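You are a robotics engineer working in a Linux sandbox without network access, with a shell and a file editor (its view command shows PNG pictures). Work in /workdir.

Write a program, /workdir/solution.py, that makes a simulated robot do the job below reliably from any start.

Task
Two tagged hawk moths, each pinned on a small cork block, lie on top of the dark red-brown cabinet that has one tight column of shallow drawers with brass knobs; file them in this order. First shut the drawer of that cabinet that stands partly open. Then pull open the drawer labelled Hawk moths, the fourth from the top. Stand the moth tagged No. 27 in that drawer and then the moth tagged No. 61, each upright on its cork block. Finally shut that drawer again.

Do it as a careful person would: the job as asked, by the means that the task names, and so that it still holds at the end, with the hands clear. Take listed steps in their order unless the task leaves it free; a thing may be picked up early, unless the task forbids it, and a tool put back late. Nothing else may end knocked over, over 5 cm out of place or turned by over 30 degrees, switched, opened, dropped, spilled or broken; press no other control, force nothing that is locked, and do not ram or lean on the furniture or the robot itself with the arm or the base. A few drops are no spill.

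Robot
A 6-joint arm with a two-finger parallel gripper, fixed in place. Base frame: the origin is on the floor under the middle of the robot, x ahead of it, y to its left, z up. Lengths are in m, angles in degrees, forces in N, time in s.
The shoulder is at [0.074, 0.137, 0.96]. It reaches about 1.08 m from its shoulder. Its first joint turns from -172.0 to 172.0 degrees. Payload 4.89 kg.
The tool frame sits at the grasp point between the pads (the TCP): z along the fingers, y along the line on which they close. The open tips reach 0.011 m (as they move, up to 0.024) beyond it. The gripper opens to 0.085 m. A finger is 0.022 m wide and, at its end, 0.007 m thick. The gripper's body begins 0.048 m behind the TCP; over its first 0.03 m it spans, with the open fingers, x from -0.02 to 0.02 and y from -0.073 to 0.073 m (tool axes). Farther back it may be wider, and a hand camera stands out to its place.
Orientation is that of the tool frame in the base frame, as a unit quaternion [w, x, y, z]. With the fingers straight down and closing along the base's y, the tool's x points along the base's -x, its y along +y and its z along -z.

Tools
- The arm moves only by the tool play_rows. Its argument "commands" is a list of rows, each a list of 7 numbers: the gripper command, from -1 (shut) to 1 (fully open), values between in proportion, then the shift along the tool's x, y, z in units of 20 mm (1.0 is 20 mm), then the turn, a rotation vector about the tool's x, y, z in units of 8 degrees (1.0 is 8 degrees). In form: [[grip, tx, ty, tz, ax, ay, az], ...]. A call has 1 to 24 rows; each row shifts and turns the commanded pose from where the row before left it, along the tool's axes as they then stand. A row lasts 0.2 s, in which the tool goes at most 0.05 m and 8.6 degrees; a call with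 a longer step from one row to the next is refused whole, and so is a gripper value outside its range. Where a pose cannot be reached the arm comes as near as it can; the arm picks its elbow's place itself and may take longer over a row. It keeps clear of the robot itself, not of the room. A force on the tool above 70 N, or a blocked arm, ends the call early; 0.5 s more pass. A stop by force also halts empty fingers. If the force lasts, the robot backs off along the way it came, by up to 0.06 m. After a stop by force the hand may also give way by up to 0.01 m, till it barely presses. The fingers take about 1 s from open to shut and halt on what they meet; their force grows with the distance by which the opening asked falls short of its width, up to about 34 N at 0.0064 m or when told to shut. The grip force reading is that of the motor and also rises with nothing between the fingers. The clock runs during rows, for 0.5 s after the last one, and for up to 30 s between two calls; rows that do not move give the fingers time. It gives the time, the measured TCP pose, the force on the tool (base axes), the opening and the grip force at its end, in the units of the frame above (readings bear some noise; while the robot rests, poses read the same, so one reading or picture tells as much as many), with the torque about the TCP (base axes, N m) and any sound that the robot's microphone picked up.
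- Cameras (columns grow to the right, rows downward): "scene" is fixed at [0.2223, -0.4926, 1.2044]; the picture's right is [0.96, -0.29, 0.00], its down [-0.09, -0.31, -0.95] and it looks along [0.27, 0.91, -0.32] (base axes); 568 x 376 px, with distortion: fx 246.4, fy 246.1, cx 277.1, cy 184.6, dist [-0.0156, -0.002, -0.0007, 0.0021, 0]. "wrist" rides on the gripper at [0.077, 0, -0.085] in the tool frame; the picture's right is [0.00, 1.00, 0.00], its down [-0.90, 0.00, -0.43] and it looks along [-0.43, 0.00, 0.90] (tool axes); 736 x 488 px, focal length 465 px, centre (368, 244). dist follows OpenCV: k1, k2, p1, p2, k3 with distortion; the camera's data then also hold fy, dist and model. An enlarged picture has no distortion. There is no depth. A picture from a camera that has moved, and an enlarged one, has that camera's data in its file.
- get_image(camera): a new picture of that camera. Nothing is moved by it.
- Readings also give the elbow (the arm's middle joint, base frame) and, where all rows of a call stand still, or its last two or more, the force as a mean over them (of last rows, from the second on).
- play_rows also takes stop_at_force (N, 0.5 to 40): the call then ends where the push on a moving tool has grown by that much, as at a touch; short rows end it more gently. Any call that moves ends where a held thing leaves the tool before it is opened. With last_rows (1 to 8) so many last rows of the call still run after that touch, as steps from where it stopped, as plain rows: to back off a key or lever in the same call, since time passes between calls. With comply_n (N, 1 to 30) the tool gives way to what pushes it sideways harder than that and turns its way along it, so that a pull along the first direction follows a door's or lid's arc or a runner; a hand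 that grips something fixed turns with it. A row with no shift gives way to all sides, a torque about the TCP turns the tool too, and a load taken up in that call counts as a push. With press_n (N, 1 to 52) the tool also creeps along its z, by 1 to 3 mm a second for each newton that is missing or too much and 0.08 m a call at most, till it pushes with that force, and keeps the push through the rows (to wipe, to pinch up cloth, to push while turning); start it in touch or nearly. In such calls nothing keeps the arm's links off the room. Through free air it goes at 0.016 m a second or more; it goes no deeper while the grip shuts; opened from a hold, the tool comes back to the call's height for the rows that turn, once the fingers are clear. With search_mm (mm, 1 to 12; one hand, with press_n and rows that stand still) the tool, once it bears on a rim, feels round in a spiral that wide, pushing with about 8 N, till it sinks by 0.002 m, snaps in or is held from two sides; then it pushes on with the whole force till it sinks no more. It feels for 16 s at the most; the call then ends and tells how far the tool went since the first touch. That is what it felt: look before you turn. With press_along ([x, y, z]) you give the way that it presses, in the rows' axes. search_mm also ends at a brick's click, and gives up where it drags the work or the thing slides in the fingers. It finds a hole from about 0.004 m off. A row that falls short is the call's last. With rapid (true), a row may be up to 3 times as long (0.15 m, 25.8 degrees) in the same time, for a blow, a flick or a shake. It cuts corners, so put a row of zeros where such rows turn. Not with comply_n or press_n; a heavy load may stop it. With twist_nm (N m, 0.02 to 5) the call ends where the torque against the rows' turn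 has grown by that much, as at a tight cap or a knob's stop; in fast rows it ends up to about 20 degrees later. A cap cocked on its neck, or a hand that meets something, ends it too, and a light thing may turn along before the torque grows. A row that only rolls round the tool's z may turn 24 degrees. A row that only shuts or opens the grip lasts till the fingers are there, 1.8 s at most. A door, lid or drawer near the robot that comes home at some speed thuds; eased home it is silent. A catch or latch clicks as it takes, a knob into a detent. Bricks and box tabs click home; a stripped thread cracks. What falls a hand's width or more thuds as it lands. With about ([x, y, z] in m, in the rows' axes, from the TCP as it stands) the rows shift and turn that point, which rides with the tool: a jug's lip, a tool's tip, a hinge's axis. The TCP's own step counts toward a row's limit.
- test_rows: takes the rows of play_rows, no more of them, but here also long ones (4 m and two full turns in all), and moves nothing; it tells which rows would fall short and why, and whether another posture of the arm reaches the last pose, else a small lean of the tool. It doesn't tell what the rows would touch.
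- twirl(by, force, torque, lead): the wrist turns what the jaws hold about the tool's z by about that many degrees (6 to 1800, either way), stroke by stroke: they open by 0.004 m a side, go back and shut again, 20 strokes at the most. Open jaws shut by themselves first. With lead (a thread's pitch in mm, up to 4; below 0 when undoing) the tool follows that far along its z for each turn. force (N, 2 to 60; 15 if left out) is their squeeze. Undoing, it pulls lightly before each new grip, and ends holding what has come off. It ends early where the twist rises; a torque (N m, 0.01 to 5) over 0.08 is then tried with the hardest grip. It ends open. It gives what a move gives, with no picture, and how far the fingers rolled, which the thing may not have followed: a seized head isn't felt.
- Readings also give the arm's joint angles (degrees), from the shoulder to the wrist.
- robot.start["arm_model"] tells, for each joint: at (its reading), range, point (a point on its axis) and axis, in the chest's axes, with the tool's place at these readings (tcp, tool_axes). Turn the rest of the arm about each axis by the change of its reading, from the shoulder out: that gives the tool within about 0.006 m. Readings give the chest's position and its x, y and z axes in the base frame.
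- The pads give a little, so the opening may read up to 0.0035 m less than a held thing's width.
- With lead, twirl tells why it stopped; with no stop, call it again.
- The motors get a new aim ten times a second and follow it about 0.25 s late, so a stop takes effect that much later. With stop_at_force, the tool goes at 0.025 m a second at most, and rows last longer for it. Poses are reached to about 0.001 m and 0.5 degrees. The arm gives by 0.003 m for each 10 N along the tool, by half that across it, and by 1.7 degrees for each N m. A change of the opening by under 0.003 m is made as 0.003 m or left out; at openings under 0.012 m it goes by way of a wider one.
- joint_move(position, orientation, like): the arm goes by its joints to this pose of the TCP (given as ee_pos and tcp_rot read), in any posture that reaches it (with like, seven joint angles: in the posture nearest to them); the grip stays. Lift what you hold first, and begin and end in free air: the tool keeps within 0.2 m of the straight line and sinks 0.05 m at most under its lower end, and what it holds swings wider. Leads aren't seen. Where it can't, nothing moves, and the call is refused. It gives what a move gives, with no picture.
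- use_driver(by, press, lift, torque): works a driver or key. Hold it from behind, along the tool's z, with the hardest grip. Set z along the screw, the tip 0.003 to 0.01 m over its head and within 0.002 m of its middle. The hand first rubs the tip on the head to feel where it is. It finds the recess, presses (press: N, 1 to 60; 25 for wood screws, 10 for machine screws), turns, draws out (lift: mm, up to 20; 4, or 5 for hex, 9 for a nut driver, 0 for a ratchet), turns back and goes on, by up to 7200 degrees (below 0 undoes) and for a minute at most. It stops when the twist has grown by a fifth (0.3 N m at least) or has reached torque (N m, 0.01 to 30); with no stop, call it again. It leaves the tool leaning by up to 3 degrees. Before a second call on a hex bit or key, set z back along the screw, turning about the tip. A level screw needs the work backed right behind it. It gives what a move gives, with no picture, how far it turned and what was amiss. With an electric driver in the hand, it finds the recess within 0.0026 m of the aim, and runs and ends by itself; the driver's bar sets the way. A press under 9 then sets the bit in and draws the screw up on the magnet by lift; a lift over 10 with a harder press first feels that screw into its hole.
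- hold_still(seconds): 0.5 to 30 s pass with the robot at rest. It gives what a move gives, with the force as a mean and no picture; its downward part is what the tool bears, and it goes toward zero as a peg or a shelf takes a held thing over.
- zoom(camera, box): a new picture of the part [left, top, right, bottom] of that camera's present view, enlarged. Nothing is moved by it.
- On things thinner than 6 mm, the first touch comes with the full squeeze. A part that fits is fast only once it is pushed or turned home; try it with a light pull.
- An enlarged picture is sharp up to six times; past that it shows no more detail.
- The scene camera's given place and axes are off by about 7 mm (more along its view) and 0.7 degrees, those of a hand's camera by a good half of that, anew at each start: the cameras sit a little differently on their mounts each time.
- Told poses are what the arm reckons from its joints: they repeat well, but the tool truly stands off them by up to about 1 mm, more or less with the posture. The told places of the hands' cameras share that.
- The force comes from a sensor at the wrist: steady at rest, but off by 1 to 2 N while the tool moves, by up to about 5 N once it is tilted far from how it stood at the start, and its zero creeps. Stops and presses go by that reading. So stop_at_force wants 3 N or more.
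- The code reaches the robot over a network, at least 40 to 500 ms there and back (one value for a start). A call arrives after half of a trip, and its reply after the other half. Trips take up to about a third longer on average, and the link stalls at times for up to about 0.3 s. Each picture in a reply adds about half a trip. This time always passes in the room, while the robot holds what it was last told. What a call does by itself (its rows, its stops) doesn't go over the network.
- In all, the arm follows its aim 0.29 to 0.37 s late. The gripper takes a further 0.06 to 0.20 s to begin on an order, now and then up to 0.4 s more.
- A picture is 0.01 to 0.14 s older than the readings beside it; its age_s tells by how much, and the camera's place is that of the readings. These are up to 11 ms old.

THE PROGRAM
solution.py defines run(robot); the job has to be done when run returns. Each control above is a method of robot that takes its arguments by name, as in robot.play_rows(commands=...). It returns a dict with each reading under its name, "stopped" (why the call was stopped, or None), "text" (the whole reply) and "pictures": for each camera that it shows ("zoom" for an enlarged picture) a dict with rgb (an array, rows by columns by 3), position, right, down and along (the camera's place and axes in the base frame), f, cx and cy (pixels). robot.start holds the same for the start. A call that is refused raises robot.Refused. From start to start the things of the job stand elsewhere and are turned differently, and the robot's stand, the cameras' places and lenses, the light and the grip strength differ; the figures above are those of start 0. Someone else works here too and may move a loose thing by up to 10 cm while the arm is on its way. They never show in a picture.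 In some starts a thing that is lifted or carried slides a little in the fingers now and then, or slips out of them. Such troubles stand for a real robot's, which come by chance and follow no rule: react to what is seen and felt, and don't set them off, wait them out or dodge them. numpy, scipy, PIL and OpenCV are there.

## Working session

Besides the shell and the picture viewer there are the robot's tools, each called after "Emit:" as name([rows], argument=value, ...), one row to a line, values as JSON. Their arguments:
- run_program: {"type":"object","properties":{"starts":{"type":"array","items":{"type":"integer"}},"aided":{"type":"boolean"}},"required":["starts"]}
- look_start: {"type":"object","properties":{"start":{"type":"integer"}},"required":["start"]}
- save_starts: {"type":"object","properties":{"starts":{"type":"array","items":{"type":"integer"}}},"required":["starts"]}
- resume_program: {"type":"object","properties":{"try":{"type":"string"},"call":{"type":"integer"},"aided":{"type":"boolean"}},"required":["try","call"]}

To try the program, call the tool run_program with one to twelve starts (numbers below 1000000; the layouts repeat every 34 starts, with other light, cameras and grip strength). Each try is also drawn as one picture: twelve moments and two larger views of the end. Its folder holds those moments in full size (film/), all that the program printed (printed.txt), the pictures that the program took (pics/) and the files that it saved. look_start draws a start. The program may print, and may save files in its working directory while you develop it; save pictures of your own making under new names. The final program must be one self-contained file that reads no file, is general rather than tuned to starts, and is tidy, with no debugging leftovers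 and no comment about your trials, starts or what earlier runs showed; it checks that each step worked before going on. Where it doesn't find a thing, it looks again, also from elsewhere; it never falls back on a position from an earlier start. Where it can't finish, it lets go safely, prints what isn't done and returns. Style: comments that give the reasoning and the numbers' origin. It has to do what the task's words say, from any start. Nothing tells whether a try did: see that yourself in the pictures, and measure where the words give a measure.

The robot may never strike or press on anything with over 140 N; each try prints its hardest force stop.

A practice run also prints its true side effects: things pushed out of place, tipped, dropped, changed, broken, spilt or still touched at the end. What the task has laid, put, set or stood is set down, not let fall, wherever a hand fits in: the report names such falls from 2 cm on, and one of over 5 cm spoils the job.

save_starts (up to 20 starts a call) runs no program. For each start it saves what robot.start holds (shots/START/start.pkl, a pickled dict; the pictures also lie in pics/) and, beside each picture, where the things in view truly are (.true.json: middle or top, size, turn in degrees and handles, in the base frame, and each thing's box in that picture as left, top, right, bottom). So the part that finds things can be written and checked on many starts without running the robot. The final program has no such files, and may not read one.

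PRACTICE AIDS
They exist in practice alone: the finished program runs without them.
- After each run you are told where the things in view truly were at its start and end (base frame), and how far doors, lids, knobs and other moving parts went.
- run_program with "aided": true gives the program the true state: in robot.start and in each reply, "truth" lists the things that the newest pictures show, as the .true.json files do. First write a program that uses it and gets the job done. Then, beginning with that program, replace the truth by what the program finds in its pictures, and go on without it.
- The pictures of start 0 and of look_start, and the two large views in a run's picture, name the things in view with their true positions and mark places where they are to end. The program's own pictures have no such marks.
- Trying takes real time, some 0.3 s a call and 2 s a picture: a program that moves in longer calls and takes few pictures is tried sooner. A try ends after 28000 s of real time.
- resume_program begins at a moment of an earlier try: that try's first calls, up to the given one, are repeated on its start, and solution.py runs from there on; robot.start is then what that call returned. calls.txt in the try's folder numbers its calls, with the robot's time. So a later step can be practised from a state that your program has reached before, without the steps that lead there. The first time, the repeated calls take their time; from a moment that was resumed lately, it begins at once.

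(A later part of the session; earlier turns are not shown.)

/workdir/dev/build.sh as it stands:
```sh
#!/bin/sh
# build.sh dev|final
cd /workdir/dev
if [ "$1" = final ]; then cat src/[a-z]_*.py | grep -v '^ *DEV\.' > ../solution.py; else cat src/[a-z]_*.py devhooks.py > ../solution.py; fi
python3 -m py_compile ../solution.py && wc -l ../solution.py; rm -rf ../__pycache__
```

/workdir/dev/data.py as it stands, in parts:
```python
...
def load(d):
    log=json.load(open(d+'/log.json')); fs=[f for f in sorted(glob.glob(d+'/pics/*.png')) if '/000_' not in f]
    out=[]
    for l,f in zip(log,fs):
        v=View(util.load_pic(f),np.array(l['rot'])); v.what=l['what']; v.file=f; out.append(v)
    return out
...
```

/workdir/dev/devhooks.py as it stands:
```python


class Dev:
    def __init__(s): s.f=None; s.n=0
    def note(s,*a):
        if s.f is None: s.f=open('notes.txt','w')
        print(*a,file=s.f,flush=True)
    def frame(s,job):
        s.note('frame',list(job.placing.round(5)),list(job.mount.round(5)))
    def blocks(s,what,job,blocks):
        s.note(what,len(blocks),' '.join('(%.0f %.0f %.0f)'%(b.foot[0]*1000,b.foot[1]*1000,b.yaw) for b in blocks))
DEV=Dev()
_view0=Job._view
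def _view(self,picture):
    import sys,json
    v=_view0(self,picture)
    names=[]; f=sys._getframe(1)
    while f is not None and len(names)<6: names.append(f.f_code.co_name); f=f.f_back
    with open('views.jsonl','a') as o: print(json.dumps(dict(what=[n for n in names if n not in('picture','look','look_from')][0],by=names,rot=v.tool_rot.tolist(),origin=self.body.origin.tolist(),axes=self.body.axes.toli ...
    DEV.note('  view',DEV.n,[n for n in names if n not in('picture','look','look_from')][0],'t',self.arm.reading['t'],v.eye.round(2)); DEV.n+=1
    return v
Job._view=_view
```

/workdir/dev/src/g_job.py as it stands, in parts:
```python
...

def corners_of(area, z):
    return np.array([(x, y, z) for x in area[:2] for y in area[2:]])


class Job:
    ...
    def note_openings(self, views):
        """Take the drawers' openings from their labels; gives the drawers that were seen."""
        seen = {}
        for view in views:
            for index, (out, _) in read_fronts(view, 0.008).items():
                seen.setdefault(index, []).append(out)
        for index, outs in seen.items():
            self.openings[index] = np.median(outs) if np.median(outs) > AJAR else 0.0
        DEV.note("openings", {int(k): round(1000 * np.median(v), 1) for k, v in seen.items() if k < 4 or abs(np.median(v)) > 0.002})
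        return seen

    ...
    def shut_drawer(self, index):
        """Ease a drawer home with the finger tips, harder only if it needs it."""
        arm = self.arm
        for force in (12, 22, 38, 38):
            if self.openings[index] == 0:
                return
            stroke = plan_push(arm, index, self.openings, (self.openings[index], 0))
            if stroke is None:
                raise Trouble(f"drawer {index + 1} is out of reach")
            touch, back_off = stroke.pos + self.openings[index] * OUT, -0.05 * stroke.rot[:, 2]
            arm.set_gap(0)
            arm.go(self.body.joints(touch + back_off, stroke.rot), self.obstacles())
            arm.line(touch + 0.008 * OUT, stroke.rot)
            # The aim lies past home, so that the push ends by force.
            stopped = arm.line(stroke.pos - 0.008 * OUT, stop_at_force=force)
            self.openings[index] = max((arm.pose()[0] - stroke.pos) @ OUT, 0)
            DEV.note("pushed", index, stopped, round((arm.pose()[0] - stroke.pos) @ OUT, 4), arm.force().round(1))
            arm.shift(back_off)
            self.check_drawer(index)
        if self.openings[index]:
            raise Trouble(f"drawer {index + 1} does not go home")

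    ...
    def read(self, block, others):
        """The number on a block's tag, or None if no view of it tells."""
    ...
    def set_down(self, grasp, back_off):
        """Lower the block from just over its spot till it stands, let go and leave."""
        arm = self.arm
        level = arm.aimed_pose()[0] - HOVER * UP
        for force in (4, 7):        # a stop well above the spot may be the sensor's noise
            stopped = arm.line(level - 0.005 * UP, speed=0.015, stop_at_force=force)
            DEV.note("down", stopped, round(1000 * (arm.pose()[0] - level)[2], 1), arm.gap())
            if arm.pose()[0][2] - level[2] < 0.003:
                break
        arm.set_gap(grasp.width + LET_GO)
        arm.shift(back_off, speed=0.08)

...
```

View /workdir/dev/t.png

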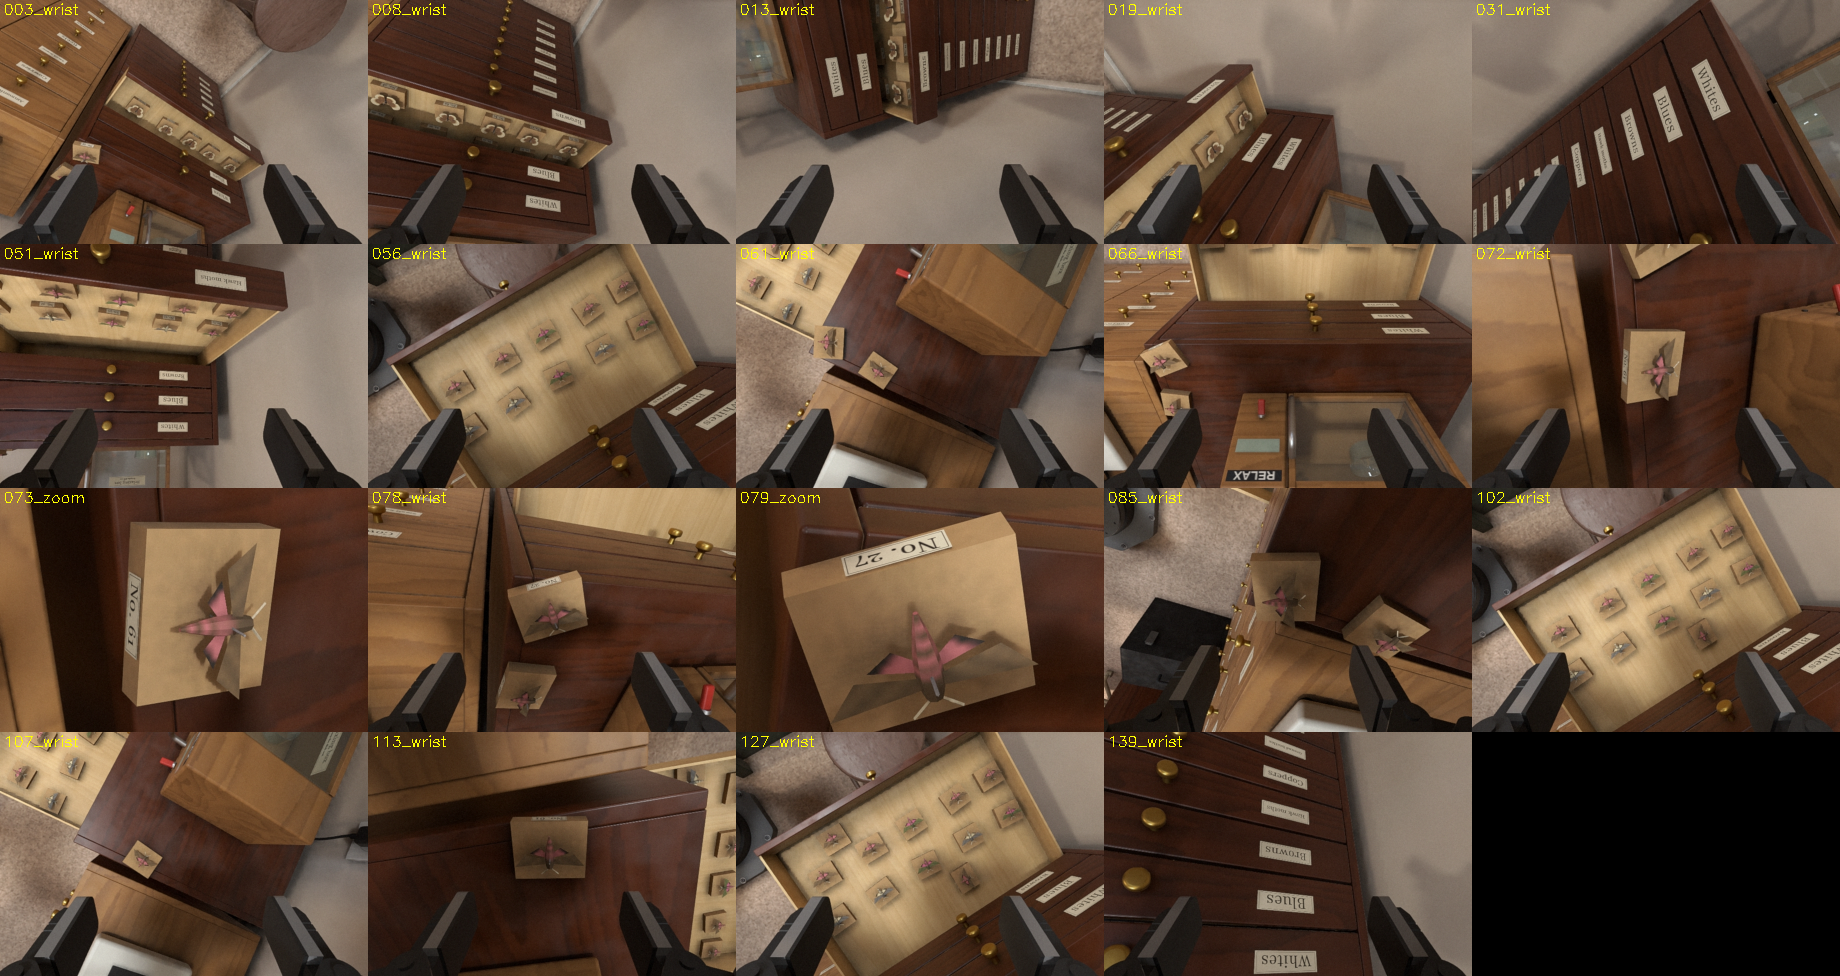

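View /workdir/dev/t2.png

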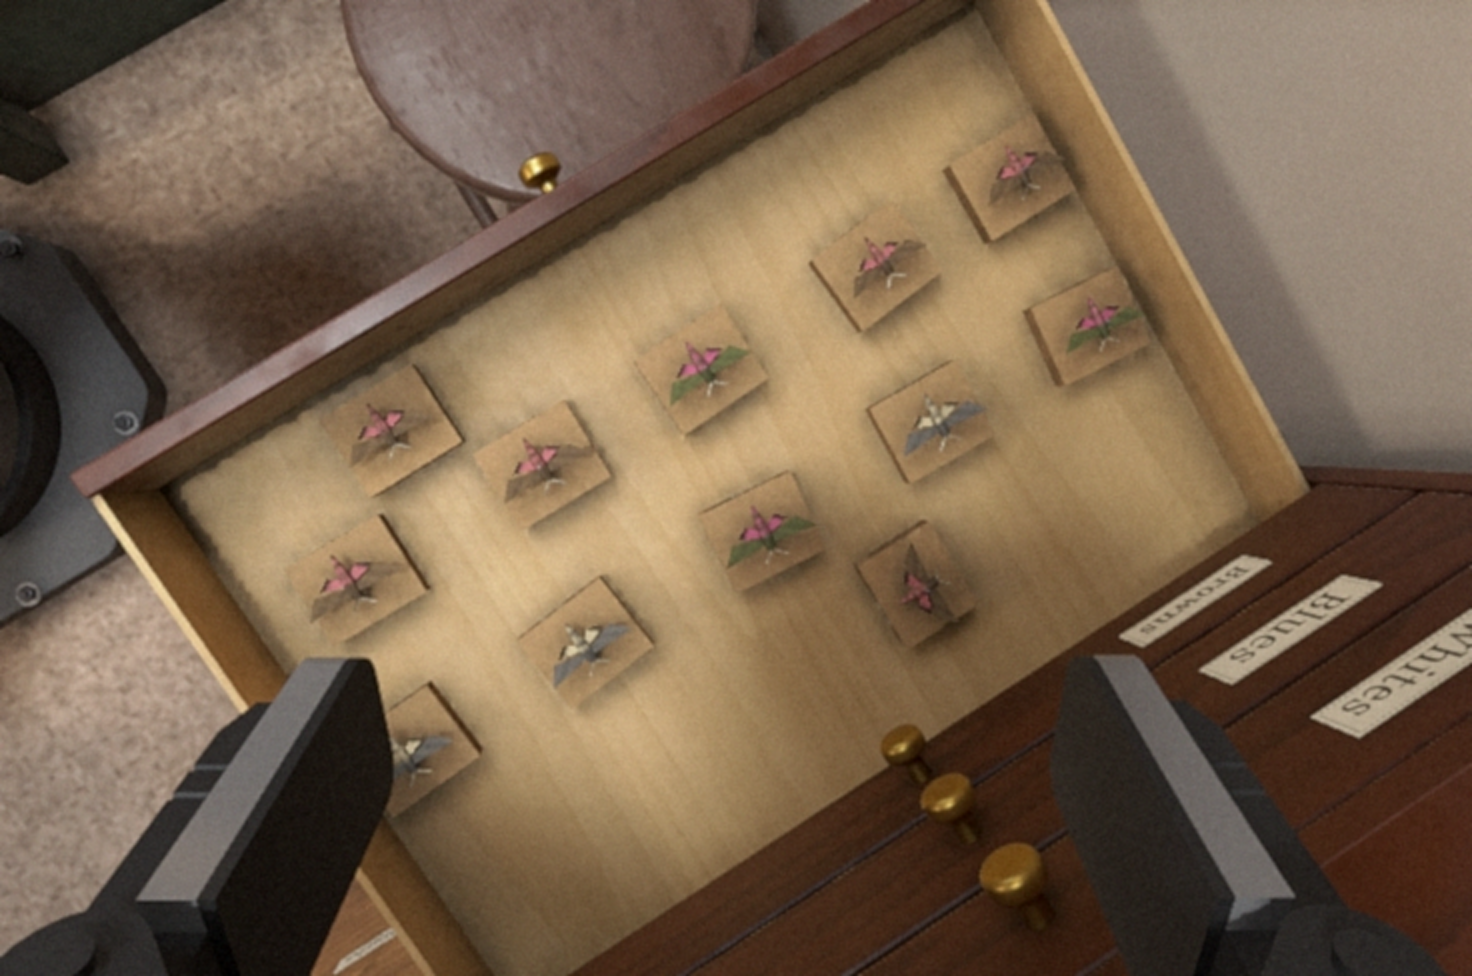

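```bash
cd /workdir/dev; python3 - <<'E'
import re
p='src/g_job.py'; s=open(p).read()
s=s.replace('''def corners_of(area, z):
    return np.array([(x, y, z) for x in area[:2] for y in area[2:]])''','''def points_over(area, z):
    return np.array([(x, y, z) for x in np.linspace(*area[:2], 4) for y in np.linspace(*area[2:], 4)])''')
s=s.replace('corners_of(','points_over(')
s=s.replace('"down", stopped,','"down", bool(stopped),').replace('"pushed", index, stopped,','"pushed", index, bool(stopped),')
s=s.replace('{int(k): round(1000 * np.median(v), 1) for','{int(k): round(1000 * float(np.median(v)), 1) for')
open(p,'w').write(s)
p='devhooks.py'; s=open(p).read()
s=s.replace("list(job.placing.round(5)),list(job.mount.round(5))","job.placing.round(5).tolist(),job.mount.round(5).tolist()")
open(p,'w').write(s)
E
sh build.sh dev
```

```text
1417 ../solution.py
```

Emit:
run_program(starts=[1,2,3,4,5,6,7,8])

```text
start 1: the program ran to its end; ended at 273 s after 115 calls; force stops 0; side effects: none; picture: runs/008_start1/film.png
truly, at the start (base frame, m): browns drawer middle [0.73, -0.735, 0.691], slid to 0.12 (shut 0.0, open 0.346); hawk moths drawer middle [0.73, -0.855, 0.625], slid to 0.0 (shut 0.0, open 0.346); pinned hawk moth middle [0.662, -0.704, 0.9], turned -57.0 degrees; pinned hawk moth middle [0.508, -0.849, 0.9], turned -58.0 degrees
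truly, at the end (base frame, m): browns drawer middle [0.73, -0.855, 0.691], slid to -0.0 (shut 0.0, open 0.346); hawk moths drawer middle [0.73, -0.855, 0.625], slid to -0.0 (shut 0.0, open 0.346); pinned hawk moth middle [0.79, -0.954, 0.626], turned -90.0 degrees; relaxing chamber switch middle [0.64, -0.756, 0.947], turned to -0.0 degrees (shut 0.0, open 50.0); relaxing chamber door middle [0.785, -0.774, 0.982], turned to 0.0 degrees (shut 0.0, open 110.0); pinned hawk moth middle [0.862, -0.789, 0.626], turned -175.0 degrees; blues drawer middle [0.73, -0.855, 0.757], slid to 0.0 (shut 0.0, open 0.346); whites drawer middle [0.73, -0.855, 0.823], slid to 0.0 (shut 0.0, open 0.346); pinned hawk moth middle [0.953, -0.786, 0.626], turned -180.0 degrees; coppers drawer middle [0.73, -0.855, 0.559], slid to 0.0 (shut 0.0, open 0.346); relaxing chamber middle [0.75, -0.877, 0.978], turned -180.0 degrees; glass water dish middle [0.845, -0.924, 0.922], turned 180.0 degrees
truly, parts that move: browns drawer slides from 0 (shut) to 346 (open) mm: 120 at the start, -0 to 120 on the way, -0 at the end; hawk moths drawer slides from 0 (shut) to 346 (open) mm: 0 at the start, 0 to 332.2 on the way, -0 at the end; relaxing chamber switch turns from 0 (shut) to 50 (open) degrees: -0 at the start, -0 to -0 on the way, -0 at the end; relaxing chamber door turns from 0 (shut) to 110 (open) degrees: 0 at the start, 0 to 0 on the way, 0 at the end; whites drawer slides from 0 (shut) to 346 (open) mm: 0 at the start, 0 to 0 on the way, 0 at the end; blues drawer slides from 0 (shut) to 346 (open) mm: 0 at the start, 0 to 0 on the way, 0 at the end; coppers drawer slides from 0 (shut) to 346 (open) mm: 0 at the start, 0 to 0 on the way, 0 at the end; ground beetles drawer slides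 from 0 (shut) to 346 (open) mm: 0 at the start, 0 to 0 on the way, 0 at the end
Both moths are filed and the drawers are shut.

start 2: the program ran to its end; ended at 358 s after 165 calls; force stops 0; side effects: none; picture: runs/008_start2/film.png
truly, at the start (base frame, m): browns drawer middle [0.73, -0.735, 0.691], slid to 0.12 (shut 0.0, open 0.346); hawk moths drawer middle [0.73, -0.855, 0.625], slid to 0.0 (shut 0.0, open 0.346); pinned hawk moth middle [0.731, -0.722, 0.9], turned 160.0 degrees; pinned hawk moth middle [0.518, -0.81, 0.9], turned 24.0 degrees; screen microscope lamp middle [0.17, -0.803, 0.93], turned to -0.0 degrees (shut 0.0, open 50.0); specimen slide middle [0.05, -0.754, 0.877], turned 180.0 degrees; screen microscope focus middle [0.194, -0.904, 1.071], turned to 0.0 degrees (shut 0.0, open 180.0); specimen slide middle [0.05, -0.799, 0.877], turned -176.0 degrees
truly, at the end (base frame, m): browns drawer middle [0.73, -0.855, 0.691], slid to -0.0 (shut 0.0, open 0.346); hawk moths drawer middle [0.73, -0.855, 0.625], slid to -0.0 (shut 0.0, open 0.346); pinned hawk moth middle [0.59, -0.973, 0.626], turned -180.0 degrees; relaxing chamber switch middle [0.64, -0.756, 0.947], turned to -0.0 degrees (shut 0.0, open 50.0); relaxing chamber door middle [0.785, -0.774, 0.982], turned to 0.0 degrees (shut 0.0, open 110.0); blues drawer middle [0.73, -0.855, 0.757], slid to 0.0 (shut 0.0, open 0.346); whites drawer middle [0.73, -0.855, 0.823], slid to 0.0 (shut 0.0, open 0.346); coppers drawer middle [0.73, -0.855, 0.559], slid to 0.0 (shut 0.0, open 0.346); relaxing chamber middle [0.75, -0.877, 0.978], turned 180.0 degrees; glass water dish middle [0.845, -0.924, 0.922], turned 180.0 degrees
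truly, parts that move: browns drawer slides from 0 (shut) to 346 (open) mm: 120 at the start, -0 to 120 on the way, -0 at the end; hawk moths drawer slides from 0 (shut) to 346 (open) mm: 0 at the start, 0 to 334 on the way, -0 at the end; screen microscope lamp turns from 0 (shut) to 50 (open) degrees: -0 at the start, -0 to -0 on the way, -0 at the end; screen microscope focus turns from 0 (shut) to 180 (open) degrees: 0 at the start, 0 to 0 on the way, 0 at the end; relaxing chamber switch turns from 0 (shut) to 50 (open) degrees: -0 at the start, -0 to -0 on the way, -0 at the end; relaxing chamber door turns from 0 (shut) to 110 (open) degrees: 0 at the start, 0 to 0 on the way, 0 at the end; whites drawer slides from 0 (shut) to 346 (open) mm: 0 at the start, 0 to 0 on the way, 0 at the end; blues drawer slides from 0 (shut) to 346 (open) mm: 0 at the start, 0 to 0 on the way, 0 at the end
No. 27: the fingers did not get round the block; looking again.
No. 27: the moth is not where it was; looking again.
No. 27: the fingers did not get round the block; looking again.
Both moths are filed and the drawers are shut.

start 3: the program ran to its end; ended at 305 s after 129 calls; force stops 0; side effects: none; picture: runs/008_start3/film.png
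truly, at the start (base frame, m): browns drawer middle [0.43, -0.535, 0.691], slid to 0.12 (shut 0.0, open 0.346); pinned hawk moth middle [0.424, -0.501, 0.9], turned -54.0 degrees; pinned hawk moth middle [0.23, -0.771, 0.9], turned 29.0 degrees; relaxing chamber switch middle [0.34, -0.556, 0.947], turned to -0.0 degrees (shut 0.0, open 50.0); relaxing chamber door middle [0.485, -0.574, 0.982], turned to 0.0 degrees (shut 0.0, open 110.0); relaxing chamber middle [0.45, -0.677, 0.978], turned -180.0 degrees; whites drawer middle [0.43, -0.655, 0.823], slid to 0.0 (shut 0.0, open 0.346)
truly, at the end (base frame, m): browns drawer middle [0.43, -0.655, 0.691], slid to -0.0 (shut 0.0, open 0.346); hawk moths drawer middle [0.43, -0.655, 0.625], slid to -0.0 (shut 0.0, open 0.346); pinned hawk moth middle [0.371, -0.758, 0.626], turned 0.0 degrees; relaxing chamber door middle [0.485, -0.574, 0.982], turned to 0.0 degrees (shut 0.0, open 110.0); blues drawer middle [0.43, -0.655, 0.757], slid to 0.0 (shut 0.0, open 0.346); whites drawer middle [0.43, -0.655, 0.823], slid to 0.0 (shut 0.0, open 0.346); pinned butterfly middle [0.538, -0.68, 0.758], turned 174.0 degrees; pinned butterfly middle [0.652, -0.679, 0.758], turned -178.0 degrees; pinned hawk moth middle [0.545, -0.676, 0.626], turned 178.0 degrees; pinned hawk moth middle [0.651, -0.677, 0.626], turned 174.0 degrees; coppers drawer middle [0.43, -0.655, 0.559], slid to 0.0 (shut 0.0, open 0.346); glass water dish middle [0.545, -0.724, 0.922], turned 180.0 degrees; relaxing chamber middle [0.45, -0.677, 0.978], turned -180.0 degrees; ground beetles drawer middle [0.43, -0.655, 0.493], slid to 0.0 (shut 0.0, open 0.346)
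truly, parts that move: browns drawer slides from 0 (shut) to 346 (open) mm: 120 at the start, -0 to 120 on the way, -0 at the end; relaxing chamber switch turns from 0 (shut) to 50 (open) degrees: -0 at the start, -0 to -0 on the way, -0 at the end; relaxing chamber door turns from 0 (shut) to 110 (open) degrees: 0 at the start, 0 to 0 on the way, 0 at the end; whites drawer slides from 0 (shut) to 346 (open) mm: 0 at the start, 0 to 0 on the way, 0 at the end; blues drawer slides from 0 (shut) to 346 (open) mm: 0 at the start, 0 to 0 on the way, 0 at the end; coppers drawer slides from 0 (shut) to 346 (open) mm: 0 at the start, 0 to 0 on the way, 0 at the end; hawk moths drawer slides from 0 (shut) to 346 (open) mm: 0 at the start, 0 to 333 on the way, -0 at the end; ground beetles drawer slides from 0 (shut) to 346 (open) mm: 0 at the start, 0 to 0 on the way, 0 at the end
No. 27: found no clear way for the arm; looking again.
Both moths are filed and the drawers are shut.

start 4: the program ran to its end; ended at 5 s after 3 calls; force stops 0; side effects: none; picture: runs/008_start4/film.png
truly, at the start (base frame, m): browns drawer middle [0.68, -0.685, 0.691], slid to 0.12 (shut 0.0, open 0.346); hawk moths drawer middle [0.68, -0.805, 0.625], slid to 0.0 (shut 0.0, open 0.346); pinned hawk moth middle [0.473, -0.827, 0.9], turned -60.0 degrees; pinned hawk moth middle [0.603, -0.671, 0.9], turned 125.0 degrees; specimen slide middle [0.0, -0.704, 0.877], turned 180.0 degrees; specimen slide middle [0.0, -0.749, 0.877], turned -176.0 degrees
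truly, at the end (base frame, m): browns drawer middle [0.68, -0.685, 0.691], slid to 0.12 (shut 0.0, open 0.346); hawk moths drawer middle [0.68, -0.805, 0.625], slid to 0.0 (shut 0.0, open 0.346); pinned hawk moth middle [0.473, -0.827, 0.9], turned -60.0 degrees; pinned hawk moth middle [0.603, -0.671, 0.9], turned 125.0 degrees; screen microscope lamp middle [0.12, -0.753, 0.93], turned to -0.0 degrees (shut 0.0, open 50.0); specimen slide middle [0.0, -0.704, 0.877], turned 180.0 degrees; specimen slide middle [0.0, -0.749, 0.877], turned -176.0 degrees
truly, parts that move: browns drawer slides from 0 (shut) to 346 (open) mm: 120 at the start, 120 to 120 on the way, 120 at the end; hawk moths drawer slides from 0 (shut) to 346 (open) mm: 0 at the start, 0 to 0 on the way, 0 at the end; screen microscope lamp turns from 0 (shut) to 50 (open) degrees: -0 at the start, -0 to -0 on the way, -0 at the end
A move ended early: None
A move ended early: None
A move ended early: None
Stopped: found no clear way for the arm.  Not done: find the cabinet; shut the drawer that stands open; open the Hawk moths drawer; file No. 27; file No. 61; shut the Hawk moths drawer.

start 5: the program ran to its end; ended at 454 s after 232 calls; force stops 0; side effects: none; picture: runs/008_start5/film.png
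truly, at the start (base frame, m): browns drawer middle [0.73, -0.735, 0.691], slid to 0.12 (shut 0.0, open 0.346); hawk moths drawer middle [0.73, -0.855, 0.625], slid to 0.0 (shut 0.0, open 0.346); pinned hawk moth middle [0.695, -0.714, 0.9], turned -119.0 degrees; pinned hawk moth middle [0.536, -0.761, 0.9], turned -20.0 degrees; cordless feather dryer switch middle [0.574, 0.17, 1.011], turned to -0.0 degrees (shut 0.0, open 50.0); cordless feather dryer middle [0.574, 0.194, 0.91], turned -180.0 degrees; cotton wadding middle [0.635, 0.185, 0.839]; winding crank middle [0.705, 0.23, 0.879], turned to 0.0 degrees (shut 0.0, open 360.0); cotton wadding middle [0.668, 0.213, 0.838]; pheasant feather middle [0.547, 0.291, 0.822], turned -32.0 degrees; little bird middle [0.814, 0.271, 0.953], turned to 0.0 degrees (shut 0.0, open 360.0); glass eye card middle [0.634, 0.295, 0.823], turned -115.0 degrees; clockwork singing bird middle [0.814, 0.27, 0.959], turned -90.0 degrees; clockwork singing bird catch middle [0.715, 0.305, 0.844], turned to -0.0 degrees (shut 0.0, open 50.0); leg wire middle [0.83, 0.171, 0.822], turned 0.0 degrees; leg wire middle [0.842, 0.149, 0.822], turned 0.0 degrees
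truly, at the end (base frame, m): browns drawer middle [0.73, -0.855, 0.691], slid to -0.0 (shut 0.0, open 0.346); hawk moths drawer middle [0.73, -0.855, 0.625], slid to -0.0 (shut 0.0, open 0.346); pinned hawk moth middle [0.589, -0.959, 0.626], turned -91.0 degrees; relaxing chamber door middle [0.785, -0.774, 0.982], turned to 0.0 degrees (shut 0.0, open 110.0); relaxing chamber switch middle [0.64, -0.756, 0.947], turned to -0.0 degrees (shut 0.0, open 50.0); whites drawer middle [0.73, -0.855, 0.823], slid to 0.0 (shut 0.0, open 0.346); blues drawer middle [0.73, -0.855, 0.757], slid to 0.0 (shut 0.0, open 0.346); relaxing chamber middle [0.75, -0.877, 0.978], turned -180.0 degrees; glass water dish middle [0.845, -0.924, 0.922], turned 180.0 degrees; coppers drawer middle [0.73, -0.855, 0.559], slid to 0.0 (shut 0.0, open 0.346)
truly, parts that move: browns drawer slides from 0 (shut) to 346 (open) mm: 120 at the start, -0 to 120 on the way, -0 at the end; hawk moths drawer slides from 0 (shut) to 346 (open) mm: 0 at the start, 0 to 333 on the way, -0 at the end; cordless feather dryer switch turns from 0 (shut) to 50 (open) degrees: -0 at the start, -0 to -0 on the way, -0 at the end; winding crank turns from 0 (shut) to 360 (open) degrees: 0 at the start, 0 to 0 on the way, 0 at the end; little bird turns from 0 (shut) to 360 (open) degrees: 0 at the start, 0 to 0 on the way, 0 at the end; clockwork singing bird catch turns from 0 (shut) to 50 (open) degrees: -0 at the start, -0 to -0 on the way, -0 at the end; relaxing chamber door turns from 0 (shut) to 110 (open) degrees: 0 at the start, 0 to 0 on the way, 0 at the end; whites drawer slides from 0 (shut) to 346 (open) mm: 0 at the start, 0 to 0 on the way, 0 at the end
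No. 27: the fingers did not get round the block; looking again.
No. 27: the fingers did not get round the block; looking again.
No. 27: the fingers did not get round the block; looking again.
No. 27: the fingers did not get round the block; looking again.
No. 27: the fingers did not get round the block; looking again.
No. 27: the fingers did not get round the block; looking again.
No. 27: the fingers did not get round the block; looking again.
Both moths are filed and the drawers are shut.

start 6: the program ran to its end; ended at 476 s after 241 calls; force stops 0; side effects: none; picture: runs/008_start6/film.png
truly, at the start (base frame, m): browns drawer middle [0.78, -0.735, 0.691], slid to 0.12 (shut 0.0, open 0.346); hawk moths drawer middle [0.78, -0.855, 0.625], slid to 0.0 (shut 0.0, open 0.346); pinned hawk moth middle [0.616, -0.715, 0.9], turned -174.0 degrees; pinned hawk moth middle [0.525, -0.861, 0.9], turned -10.0 degrees; specimen slide middle [0.1, -0.754, 0.877], turned 180.0 degrees
truly, at the end (base frame, m): browns drawer middle [0.78, -0.855, 0.691], slid to -0.0 (shut 0.0, open 0.346); hawk moths drawer middle [0.78, -0.855, 0.625], slid to -0.0 (shut 0.0, open 0.346); pinned hawk moth middle [0.721, -0.955, 0.626], turned -180.0 degrees; relaxing chamber door middle [0.835, -0.774, 0.982], turned to 0.0 degrees (shut 0.0, open 110.0); blues drawer middle [0.78, -0.855, 0.757], slid to 0.0 (shut 0.0, open 0.346); whites drawer middle [0.78, -0.855, 0.823], slid to 0.0 (shut 0.0, open 0.346); pinned butterfly middle [0.888, -0.88, 0.758], turned 174.0 degrees; pinned butterfly middle [1.002, -0.879, 0.758], turned -178.0 degrees; coppers drawer middle [0.78, -0.855, 0.559], slid to 0.0 (shut 0.0, open 0.346)
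truly, parts that move: browns drawer slides from 0 (shut) to 346 (open) mm: 120 at the start, -0 to 120 on the way, -0 at the end; hawk moths drawer slides from 0 (shut) to 346 (open) mm: 0 at the start, 0 to 332.8 on the way, -0 at the end; relaxing chamber switch turns from 0 (shut) to 50 (open) degrees: -0 at the start, -0 to -0 on the way, -0 at the end; relaxing chamber door turns from 0 (shut) to 110 (open) degrees: 0 at the start, 0 to 0 on the way, 0 at the end; whites drawer slides from 0 (shut) to 346 (open) mm: 0 at the start, 0 to 0 on the way, 0 at the end; blues drawer slides from 0 (shut) to 346 (open) mm: 0 at the start, 0 to 0 on the way, 0 at the end; coppers drawer slides from 0 (shut) to 346 (open) mm: 0 at the start, 0 to 0 on the way, 0 at the end; ground beetles drawer slides from 0 (shut) to 346 (open) mm: 0 at the start, 0 to 0 on the way, 0 at the end
No. 27: the moth slipped; looking again.
No. 27: the moth is not where it was; looking again.
No. 27: the moth is not where it was; looking again.
No. 27: the moth is not where it was; looking again.
No. 27: the moth is not where it was; looking again.
No. 27: the moth is not where it was; looking again.
Both moths are filed and the drawers are shut.

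start 7: the program ran to its end; ended at 225 s after 110 calls; force stops 0; side effects: none; picture: runs/008_start7/film.png
truly, at the start (base frame, m): browns drawer middle [0.753, -0.074, 0.691], slid to 0.12 (shut 0.0, open 0.346); pinned hawk moth middle [0.716, -0.306, 0.9], turned -56.0 degrees; pinned hawk moth middle [0.62, -0.303, 0.9], turned 48.0 degrees
truly, at the end (base frame, m): browns drawer middle [0.838, -0.159, 0.691], slid to -0.0 (shut 0.0, open 0.346); hawk moths drawer middle [0.838, -0.159, 0.625], slid to -0.0 (shut 0.0, open 0.346); pinned hawk moth middle [0.779, -0.351, 0.626], turned -15.0 degrees; relaxing chamber door middle [0.82, -0.063, 0.982], turned to 0.0 degrees (shut 0.0, open 110.0); blues drawer middle [0.838, -0.159, 0.757], slid to 0.0 (shut 0.0, open 0.346); whites drawer middle [0.838, -0.159, 0.823], slid to 0.0 (shut 0.0, open 0.346); relaxing chamber switch middle [0.704, -0.153, 0.947], turned to -0.0 degrees (shut 0.0, open 50.0); pinned butterfly middle [0.932, -0.101, 0.758], turned -141.0 degrees; pinned butterfly middle [1.012, -0.019, 0.758], turned -133.0 degrees; coppers drawer middle [0.838, -0.159, 0.559], slid to 0.0 (shut 0.0, open 0.346); relaxing chamber middle [0.868, -0.161, 0.978], turned -135.0 degrees; ground beetles drawer middle [0.838, -0.159, 0.493], slid to 0.0 (shut 0.0, open 0.346)
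truly, parts that move: browns drawer slides from 0 (shut) to 346 (open) mm: 120 at the start, -0 to 120 on the way, -0 at the end; relaxing chamber switch turns from 0 (shut) to 50 (open) degrees: -0 at the start, -0 to -0 on the way, -0 at the end; relaxing chamber door turns from 0 (shut) to 110 (open) degrees: 0 at the start, 0 to 0 on the way, 0 at the end; whites drawer slides from 0 (shut) to 346 (open) mm: 0 at the start, 0 to 0 on the way, 0 at the end; blues drawer slides from 0 (shut) to 346 (open) mm: 0 at the start, 0 to 0 on the way, 0 at the end; coppers drawer slides from 0 (shut) to 346 (open) mm: 0 at the start, 0 to 0 on the way, 0 at the end; ground beetles drawer slides from 0 (shut) to 346 (open) mm: 0 at the start, 0 to 0 on the way, 0 at the end; leaf beetles drawer slides from 0 (shut) to 346 (open) mm: 0 at the start, 0 to 0 on the way, 0 at the end
Both moths are filed and the drawers are shut.

start 8: the program ran to its end; ended at 274 s after 133 calls; force stops 0; side effects: none; picture: runs/008_start8/film.png
truly, at the start (base frame, m): browns drawer middle [0.48, -0.585, 0.691], slid to 0.12 (shut 0.0, open 0.346); pinned hawk moth middle [0.229, -0.72, 0.9], turned 105.0 degrees; pinned hawk moth middle [0.298, -0.872, 0.9], turned -58.0 degrees; relaxing chamber switch middle [0.39, -0.606, 0.947], turned to -0.0 degrees (shut 0.0, open 50.0); relaxing chamber door middle [0.535, -0.624, 0.982], turned to 0.0 degrees (shut 0.0, open 110.0); relaxing chamber middle [0.5, -0.727, 0.978], turned -180.0 degrees
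truly, at the end (base frame, m): browns drawer middle [0.48, -0.705, 0.691], slid to -0.0 (shut 0.0, open 0.346); hawk moths drawer middle [0.48, -0.705, 0.625], slid to -0.0 (shut 0.0, open 0.346); pinned hawk moth middle [0.56, -0.578, 0.626], turned 180.0 degrees; relaxing chamber door middle [0.535, -0.624, 0.982], turned to 0.0 degrees (shut 0.0, open 110.0); pinned butterfly middle [0.513, -0.646, 0.692], turned 179.0 degrees; relaxing chamber switch middle [0.39, -0.606, 0.947], turned to -0.0 degrees (shut 0.0, open 50.0); pinned butterfly middle [0.417, -0.649, 0.692], turned -173.0 degrees; whites drawer middle [0.48, -0.705, 0.823], slid to 0.0 (shut 0.0, open 0.346); blues drawer middle [0.48, -0.705, 0.757], slid to 0.0 (shut 0.0, open 0.346); relaxing chamber middle [0.5, -0.727, 0.978], turned -180.0 degrees; glass water dish middle [0.595, -0.774, 0.922], turned -180.0 degrees; coppers drawer middle [0.48, -0.705, 0.559], slid to 0.0 (shut 0.0, open 0.346)
truly, parts that move: browns drawer slides from 0 (shut) to 346 (open) mm: 120 at the start, -0 to 120 on the way, -0 at the end; relaxing chamber switch turns from 0 (shut) to 50 (open) degrees: -0 at the start, -0 to -0 on the way, -0 at the end; relaxing chamber door turns from 0 (shut) to 110 (open) degrees: 0 at the start, 0 to 0 on the way, 0 at the end; whites drawer slides from 0 (shut) to 346 (open) mm: 0 at the start, 0 to 0 on the way, 0 at the end; blues drawer slides from 0 (shut) to 346 (open) mm: 0 at the start, 0 to 0 on the way, 0 at the end; leaf beetles drawer slides from 0 (shut) to 346 (open) mm: 0 at the start, 0 to 0 on the way, 0 at the end; hawk moths drawer slides from 0 (shut) to 346 (open) mm: 0 at the start, 0 to 332.3 on the way, -0 at the end; coppers drawer slides from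 0 (shut) to 346 (open) mm: 0 at the start, 0 to 0 on the way, 0 at the end
No. 61: the moth slipped; looking again.
Both moths are filed and the drawers are shut.
```

```bash
cd /workdir; cat > dev/n.sh <<'E'
#!/bin/sh
# n.sh rundir... : compact notes
for d in "$@"; do echo "== $d"; grep -v -e '^  view' -e '^drawer' -e '^frame' -e '^openings' -e '^pull' -e '^pushed' /workdir/runs/$d/notes.txt | cut -c1-${W:-150} | tr '\n' '|' | sed 's/|plan/\nplan/g'; echo; done
E
chmod +x dev/n.sh; dev/n.sh 008_start2 008_start3 008_start5 008_start6 008_start8; cat runs/008_start4/calls.txt | cut -c1-400
```

```text
== 008_start2
moths 2 (-212 -154 24) (1 -67 160)|tag 61 True|tag 27 True
plan lean 45 0.056 spot [-0.14   0.03   0.614] 180.0|before [-0.5 -0.5  0. ] 1.0 edge 0.86 pink 0.13|grasp None 0.056 0.058 29.5 [-0.2 -2.3  4.7]|moths 2 (-212 -154 24) (-1 -66 161)
plan lean 40 0.056 spot [-0.14   0.03   0.614] 180.0|before [ 0.  -0.5  0. ] 0.0 edge 0.34 pink 0.13|moths 2 (-212 -155 24) (-0 -67 161)
plan lean 40 0.056 spot [0.08  0.035 0.614] 180.0|before [-0.5  0.   0. ] 0.0 edge 1.01 pink 0.16|grasp None 0.056 0.058 28.4 [-0.9 -1.2  2.8]|moths 2 (-212 -154 24) (-3 -67 162)
plan lean 45 0.056 spot [-0.14   0.03   0.614] 180.0|before [0. 0. 0.] 0.0 edge 0.92 pink 0.12|grasp None 0.056 0.056 29.3 [-0.8 -2.1  2.9]|carried None 0.056|down True -0.1 0.056|moths 1 (-212 -154 24)
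plan lean 15 0.056 spot [-0.04   0.045  0.614] 0.0|before [ 0.  -0.5  0. ] 0.0 edge 1.37 pink 0.13|grasp None 0.056 0.056 29.4 [-0.7 -0.4  0.4]|carried None 0.056|down True 0.5 0.056|
== 008_start3
moths 2 (-200 -317 29) (-6 -47 -54)|moths 2 (-201 -316 29) (-6 -46 -54)|tag 61 True|tag 27 True
plan lean 25 0.056 spot [-0.06   0.03   0.614] 0.0|before [ 0.  -0.5  0. ] 0.0 edge 1.13 pink 0.10|grasp None 0.056 0.056 26.4 [-0.6 -1.   0.4]|carried None 0.056|down True 0.2 0.056|moths 1 (-201 -317 29)
plan lean 5 0.048 spot [-0.16   0.045  0.614] 270.0|before [0.5 0.  0. ] 0.0 edge 1.25 pink 0.13|grasp None 0.048 0.0479 26.6 [ 0.8 -0.1  0.5]|carried None 0.0479|down True 0.6 0.0479|
== 008_start5
moths 2 (-194 -106 -19) (-35 -60 -119)|tag 61 True|tag 27 True
plan lean 40 0.048 spot [0.06  0.03  0.614] 270.0|before [0.5 1.  0. ] 0.0 edge 1.13 pink 0.16|grasp None 0.048 0.0501 36.9 [ 1.3 -1.2  0.4]|moths 2 (-194 -106 -19) (-35 -59 -119)
plan lean 40 0.048 spot [0.06  0.03  0.614] 270.0|before [ 0.  -0.5  0. ] 0.0 edge 1.07 pink 0.15|grasp None 0.048 0.0501 37.6 [ 1.3 -1.2  0.1]|moths 2 (-194 -106 -20) (-35 -59 -118)
plan lean 40 0.048 spot [0.06  0.03  0.614] 270.0|before [ 0.5 -0.5  0. ] -1.0 edge 1.15 pink 0.16|grasp None 0.048 0.0504 36.0 [ 1.4 -1.3  0.8]|moths 2 (-194 -107 -19) (-35 -60 -119)
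plan lean 40 0.048 spot [0.06  0.03  0.614] 270.0|before [0.5 0.  0. ] 0.0 edge 1.00 pink 0.15|grasp None 0.048 0.0504 36.6 [ 1.1 -1.7  0.3]|moths 2 (-194 -107 -19) (-36 -60 -119)
plan lean 40 0.048 spot [0.06  0.03  0.614] 270.0|before [0. 0. 0.] 0.0 edge 1.09 pink 0.15|grasp None 0.048 0.0501 37.5 [ 1.6 -1.3  0. ]|moths 2 (-194 -107 -19) (-36 -59 -118)
plan lean 40 0.048 spot [0.06  0.03  0.614] 270.0|before [ 0.5 -0.5  0. ] -1.0 edge 1.11 pink 0.15|grasp None 0.048 0.0504 37.0 [ 1.6 -1.1  0. ]|moths 2 (-194 -106 -20) (-36 -60 -118)
plan lean 40 0.048 spot [0.06  0.03  0.614] 270.0|before [0.5 0.  0. ] 0.0 edge 1.00 pink 0.16|grasp None 0.048 0.0501 36.7 [ 1.2 -1.7  0.2]|moths 2 (-194 -107 -20) (-37 -60 -117)
plan lean 45 0.048 spot [-0.14   0.035  0.614] 270.0|before [1. 0. 0.] -1.0 edge 0.84 pink 0.15|grasp None 0.048 0.048 37.1 [ 1.6 -0.8  0.7]|carried None 0.048|down True 0.3 0.048|moths 1 (-193 -106 -19)
plan lean 15 0.048 spot [-0.06   0.04   0.614] 300.0|before [-1.  -0.5  0. ] -1.0 edge 1.15 pink 0.15|grasp None 0.048 0.048 36.5 [-1.2  0.9  0.1]|carried None 0.048|down True -0.0 0.048|
== 008_start6
moths 2 (-256 -205 -10) (-165 -59 -174)|tag 61 True|tag 27 True
plan lean 15 0.048 spot [-0.16   0.04   0.614] 150.0|before [0. 0. 0.] 0.0 edge 0.68 pink 0.19|grasp None 0.048 0.048 28.1 [-0.1  0.1  0.4]|carried stopped in row 10: the held thing left the tool; the commanded pose is now the measured one 0.0137|moths 2 (-256 -205 -10) (-160 40 150)
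plan lean 10 0.056 spot [-0.06   0.04   0.614] 180.0|before [4. 6. 0.] 1.0 edge 0.34 pink -0.12|moths 2 (-256 -205 -10) (-160 39 150)
plan lean 10 0.056 spot [-0.06   0.04   0.614] 180.0|before [4.  6.5 0. ] 1.0 edge 0.37 pink -0.13|moths 2 (-256 -205 -10) (-158 33 61)
plan lean 15 0.048 spot [-0.06   0.035  0.614] 90.0|before [0.  0.5 0. ] -3.0 edge 0.15 pink -0.01|moths 2 (-256 -205 -10) (-160 39 150)
plan lean 10 0.056 spot [-0.06   0.04   0.614] 180.0|before [1.  0.5 0. ] 4.0 edge 0.24 pink 0.16|moths 2 (-256 -205 -10) (-160 40 150)
plan lean 10 0.056 spot [-0.06   0.04   0.614] 180.0|before [4. 6. 0.] 1.0 edge 0.38 pink -0.13|moths 2 (-256 -205 -10) (-159 39 151)
plan lean 10 0.056 spot [-0.06   0.04   0.614] 180.0|before [0. 2. 0.] 0.0 edge 0.36 pink 0.14|grasp None 0.056 0.0564 28.9 [-0.3  0.2  0.4]|carried None 0.056|down True 3.8 0.056|down True 3.7 0.056|moths 1 (-256 -205 -10)
plan lean 30 0.056 spot [-0.18   0.035  0.614] 0.0|before [0. 0. 0.] 0.0 edge 0.70 pink 0.17|grasp None 0.056 0.056 28.9 [-1.   0.3 -0.3]|carried None 0.056|down True 2.4 0.056|
== 008_start8
moths 2 (-182 -367 -58) (-251 -215 105)|tag 61 True|tag 27 True
plan lean 0 0.056 spot [0.08  0.26  0.614] 180.0|before [-0.5 -0.5  0. ] 0.0 edge 1.25 pink 0.14|grasp None 0.056 0.056 30.8 [ 0.5 -0.2  0. ]|carried None 0.056|down True -0.4 0.056|moths 1 (-182 -367 -58)
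plan lean 20 0.048 spot [0.1   0.035 0.614] 270.0|before [-0.5  0.   0. ] 0.0 edge 1.11 pink 0.13|grasp None 0.048 0.048 31.3 [0.8 0.1 0.3]|carried stopped in row 6: the held thing left the tool; the commanded pose is now the measured one 0.0173|moths 1 (-182 -366 -58)
plan lean 30 0.048 spot [0.16  0.035 0.614] 270.0|before [ 0.  -0.5  0. ] 0.0 edge 1.00 pink 0.15|grasp None 0.048 0.048 31.2 [1.  0.3 0. ]|carried None 0.048|down True 3.5 0.048|down True 3.6 0.048|
1 3.1 s play_rows
2 4.2 s play_rows
3 5.4 s play_rows
```

```bash
cd /workdir/dev; python3 - <<'E'
import pickle
for s in range(34):
    st=pickle.load(open(f'../shots/{s}/start.pkl','rb'))
    print(s,st['joint angles'],end=' ; ')
print()
st=pickle.load(open('../shots/4/start.pkl','rb')); print(st['arm_model']['range'])
E
cat data.py; cat offline.py | head -70; grep view ../runs/008_start3/notes.txt | head -14
```

```text
0 [-5.8, 5.6, 0.0, 84.6, 90.3, 90.0, -5.8] ; 1 [-47.6, 0.9, 0.0, 85.1, 86.0, 90.0, -47.6] ; 2 [-94.5, -4.0, 0.0, 91.2, 87.3, 90.0, -94.5] ; 3 [-67.6, -3.8, 0.0, 92.9, 89.1, 90.0, -67.6] ; 4 [-107.7, -8.6, 0.0, 93.9, 85.3, 90.0, -107.7] ; 5 [-11.0, -0.8, 0.0, 98.6, 97.8, 90.0, -11.0] ; 6 [-98.8, -6.2, 0.0, 88.0, 81.8, 90.0, -98.7] ; 7 [13.2, -0.4, 0.0, 91.1, 90.7, 90.0, 13.2] ; 8 [-74.2, -7.4, 0.0, 89.6, 82.2, 90.0, -74.2] ; 9 [-109.8, 7.5, 0.0, 84.7, 92.2, 90.1, -109.8] ; 10 [-59.7, -7.9, 0.0, 94.6, 86.6, 90.0, -59.7] ; 11 [-38.5, -0.6, 0.0, 86.2, 85.6, 90.0, -38.5] ; 12 [-82.6, 3.6, 0.0, 88.5, 92.2, 89.8, -82.7] ; 13 [-47.2, -7.1, 0.0, 96.2, 89.1, 90.2, -47.2] ; 14 [-36.7, -1.7, 0.0, 86.7, 85.0, 90.0, -36.7] ; 15 [-105.4, -5.5, 0.0, 90.3, 84.8, 90.0, -105.5] ; 16 [-88.4, 0.3, 0.0, 86.6, 86.9, 90.0, -88.4] ; 17 [-39.5, -0.7, 0.0, 91.9, 91.1, 89.7, -39.5] ; 18 [-82.4, 3.5, 0.0, 87.3, 90.9,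 90.0, -82.3] ; 19 [-59.2, 0.8, 0.0, 88.2, 89.0, 90.0, -59.2] ; 20 [-31.4, 4.3, 0.0, 87.6, 91.9, 90.0, -31.3] ; 21 [-98.4, 9.1, 0.0, 86.6, 95.7, 90.0, -98.4] ; 22 [-27.3, -1.1, 0.0, 94.7, 93.5, 90.0, -27.2] ; 23 [-41.4, -0.3, 0.0, 85.3, 85.0, 90.0, -41.5] ; 24 [-57.3, 11.8, 0.0, 84.5, 96.3, 90.0, -57.3] ; 25 [-106.2, 8.9, 0.0, 81.6, 90.4, 90.0, -106.1] ; 26 [-73.4, 10.0, 0.0, 85.9, 95.9, 90.0, -73.4] ; 27 [-39.5, -6.9, 0.0, 101.5, 94.6, 90.0, -39.5] ; 28 [-21.5, -9.6, 0.0, 92.0, 82.5, 90.0, -21.5] ; 29 [15.6, 3.4, 0.0, 79.4, 82.8, 90.0, 15.6] ; 30 [-92.1, 6.7, 0.0, 89.1, 95.7, 89.9, -92.2] ; 31 [-23.0, -1.2, 0.0, 92.9, 91.5, 90.0, -22.9] ; 32 [-86.2, 3.0, 0.0, 85.4, 88.3, 90.0, -86.3] ; 33 [-74.7, -6.1, 0.0, 96.4, 90.3, 90.0, -74.7] ; 
[[-170.0, 170.0], [-95.0, 112.0], [0.0, 0.0], [2.0, 164.0], [-66.0, 273.0], [-170.0, 170.0], [-175.0, 175.0]]
import glob,json,os,re,pickle,time,sys
PARTS=['a_head','b_model','c_arm','d_plan','e_view']+[p for p in ['f_see'] if os.path.exists(f'src/{p}.py')]
exec(compile(''.join(open(f'src/{f}.py').read() for f in PARTS),'all.py','exec'))
open('all.py','w').write(''.join(open(f'src/{f}.py').read() for f in PARTS))
import util
def frame(s):
    o,u,n,m=util.truth(s); ax=np.column_stack([u,n,UP]); yaw=np.degrees(np.arctan2(u[1],u[0]))
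    return o,ax,[Block(np.array([(c-o)@u,(c-o)@n,TOP_Z]),wrap(y-yaw)) for c,y in m]
def load(d):
    log=json.load(open(d+'/log.json')); fs=[f for f in sorted(glob.glob(d+'/pics/*.png')) if '/000_' not in f]
    out=[]
    for l,f in zip(log,fs):
        v=View(util.load_pic(f),np.array(l['rot'])); v.what=l['what']; v.file=f; out.append(v)
    return out
def runs(pat='00[56]'):
    for d in sorted(glob.glob(f'../runs/{pat}_start*')):
        yield int(d.split('start')[1]),d
def bgr(a): return np.clip(a,0,255).astype('u1')[...,::-1].copy()
import pickle,time,sys
exec(''.join(open(f'src/{f}.py').read() for f in ['a_head','b_model','c_arm','d_plan']))
import util
class Fake:
    def __init__(s,start): s.start=start
def setup(s):
    st=pickle.load(open(f'../shots/{s}/start.pkl','rb')); o,u,n,m=util.truth(s)
    arm=Arm(Fake(st)); arm.body.origin=o; arm.body.axes=np.column_stack([u,n,UP])
    yaw=np.degrees(np.arctan2(u[1],u[0]))
    bl=[Block(np.array([(c-o)@u,(c-o)@n,TOP_Z]),wrap(y-yaw)) for c,y in m]
    return arm,bl
def setq(arm,q): arm.reading=dict(arm.reading); arm.reading['joint angles']=list(np.insert(q,2,0))
def lean(R): return np.degrees(np.arccos(min(1,-R[2,2])))
if __name__=='__main__':
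  for s in map(int,sys.argv[1:] or range(34)):
    arm,bl=setup(s); b=arm.body; t=time.time()
    op=np.zeros(12); op[2]=0.12
    P=plan_push(arm,2,op,(0.12,0)); op[2]=0
    if P: setq(arm,b.joints(P.pos+0.05*OUT,P.rot))
    Q=plan_pull(arm,3,op,(0,0.335),0.046); op[3]=0.335
    P2=plan_push(arm,3,op,(0.335,0))
    sl=lambda S: 'NONE' if S is None else '%2.0f'%np.degrees(np.arccos(-S.rot[1,2]))
    out=f'{s} push {sl(P)} pull {sl(Q)} shut {sl(P2)} t {time.time()-t:.1f} |'
    ob=cabinet_obstacles(op)
    for k,(x,y) in enumerate([(x,y) for x in (-0.2,-0.08,0.02,0.13,0.21) for y in (-0.128,-0.222)]): ob['c',k]=block_obstacle(Block(np.array([x,y+0.335,0.614]),180))
    yaws=np.arange(0,360,30.0)
    spots=free_spots(np.arange(-0.22,0.221,0.02),np.arange(0.02,0.3,0.01),0.614,yaws,np.where(yaws==180,0,np.where(yaws%90==0,0.3,0.6)),ob,('floor',3))
    for i in (0,1):
        t=time.time(); o2=dict(ob); o2['other']=block_obstacle(bl[1-i])
        T=plan_transfer(b,bl[i],'cabinet',spots,('floor',3),o2)
        if T is None: out+=f' NONE({len(grasps(b,bl[i],o2,"cabinet"))})'
        else:
            q=b.joints(T.grasp,T.rot)
            out+=f' lean {lean(T.rot):2.0f} sk {(np.degrees(np.arctan2(T.rot[1,1],T.rot[0,1]))-bl[i].yaw+45)%90-45:3.0f} w {T.width:.3f} gap {T.gap:.3f} cl {b.clearance(q,T.gap,o2,("cabinet",))[0]:.3f} spot {T.spot.foot[:2].round(2)} {T.spot.yaw:3.0f} n {len(T.way[0])}'
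        out+=f' t {time.time()-t:.1f} |'
    print(out,len(spots),flush=True)
  view 0 find_cabinet t 4.3 [ 0.31 -0.27  1.26]
  view 1 find_cabinet t 8.2 [ 0.4  -0.15  1.27]
  view 2 study_fronts t 13.7 [-0.03  0.4   1.02]
  view 3 study_fronts t 19.9 [0.08 0.44 1.02]
  view 4 study_fronts t 28.5 [-0.08  0.26  1.1 ]
  view 5 check_drawer t 56.1 [0.04 0.24 0.91]
  view 6 check_drawer t 97.0 [0.04 0.57 0.84]
  view 7 look_into_drawer t 104.7 [-0.03  0.19  1.2 ]
  view 8 find_moths t 112.6 [-0.18 -0.08  1.4 ]
  view 9 find_moths t 120.0 [-0.05  0.02  1.28]
  view 10 find_moths t 136.8 [-0.32 -0.08  1.41]
  view 11 read t 158.6 [-0.14 -0.37  1.06]
  view 12 enlarged t 158.6 [-0.14 -0.37  1.06]
  view 13 read t 169.3 [-0.14 -0.06  1.1 ]
```

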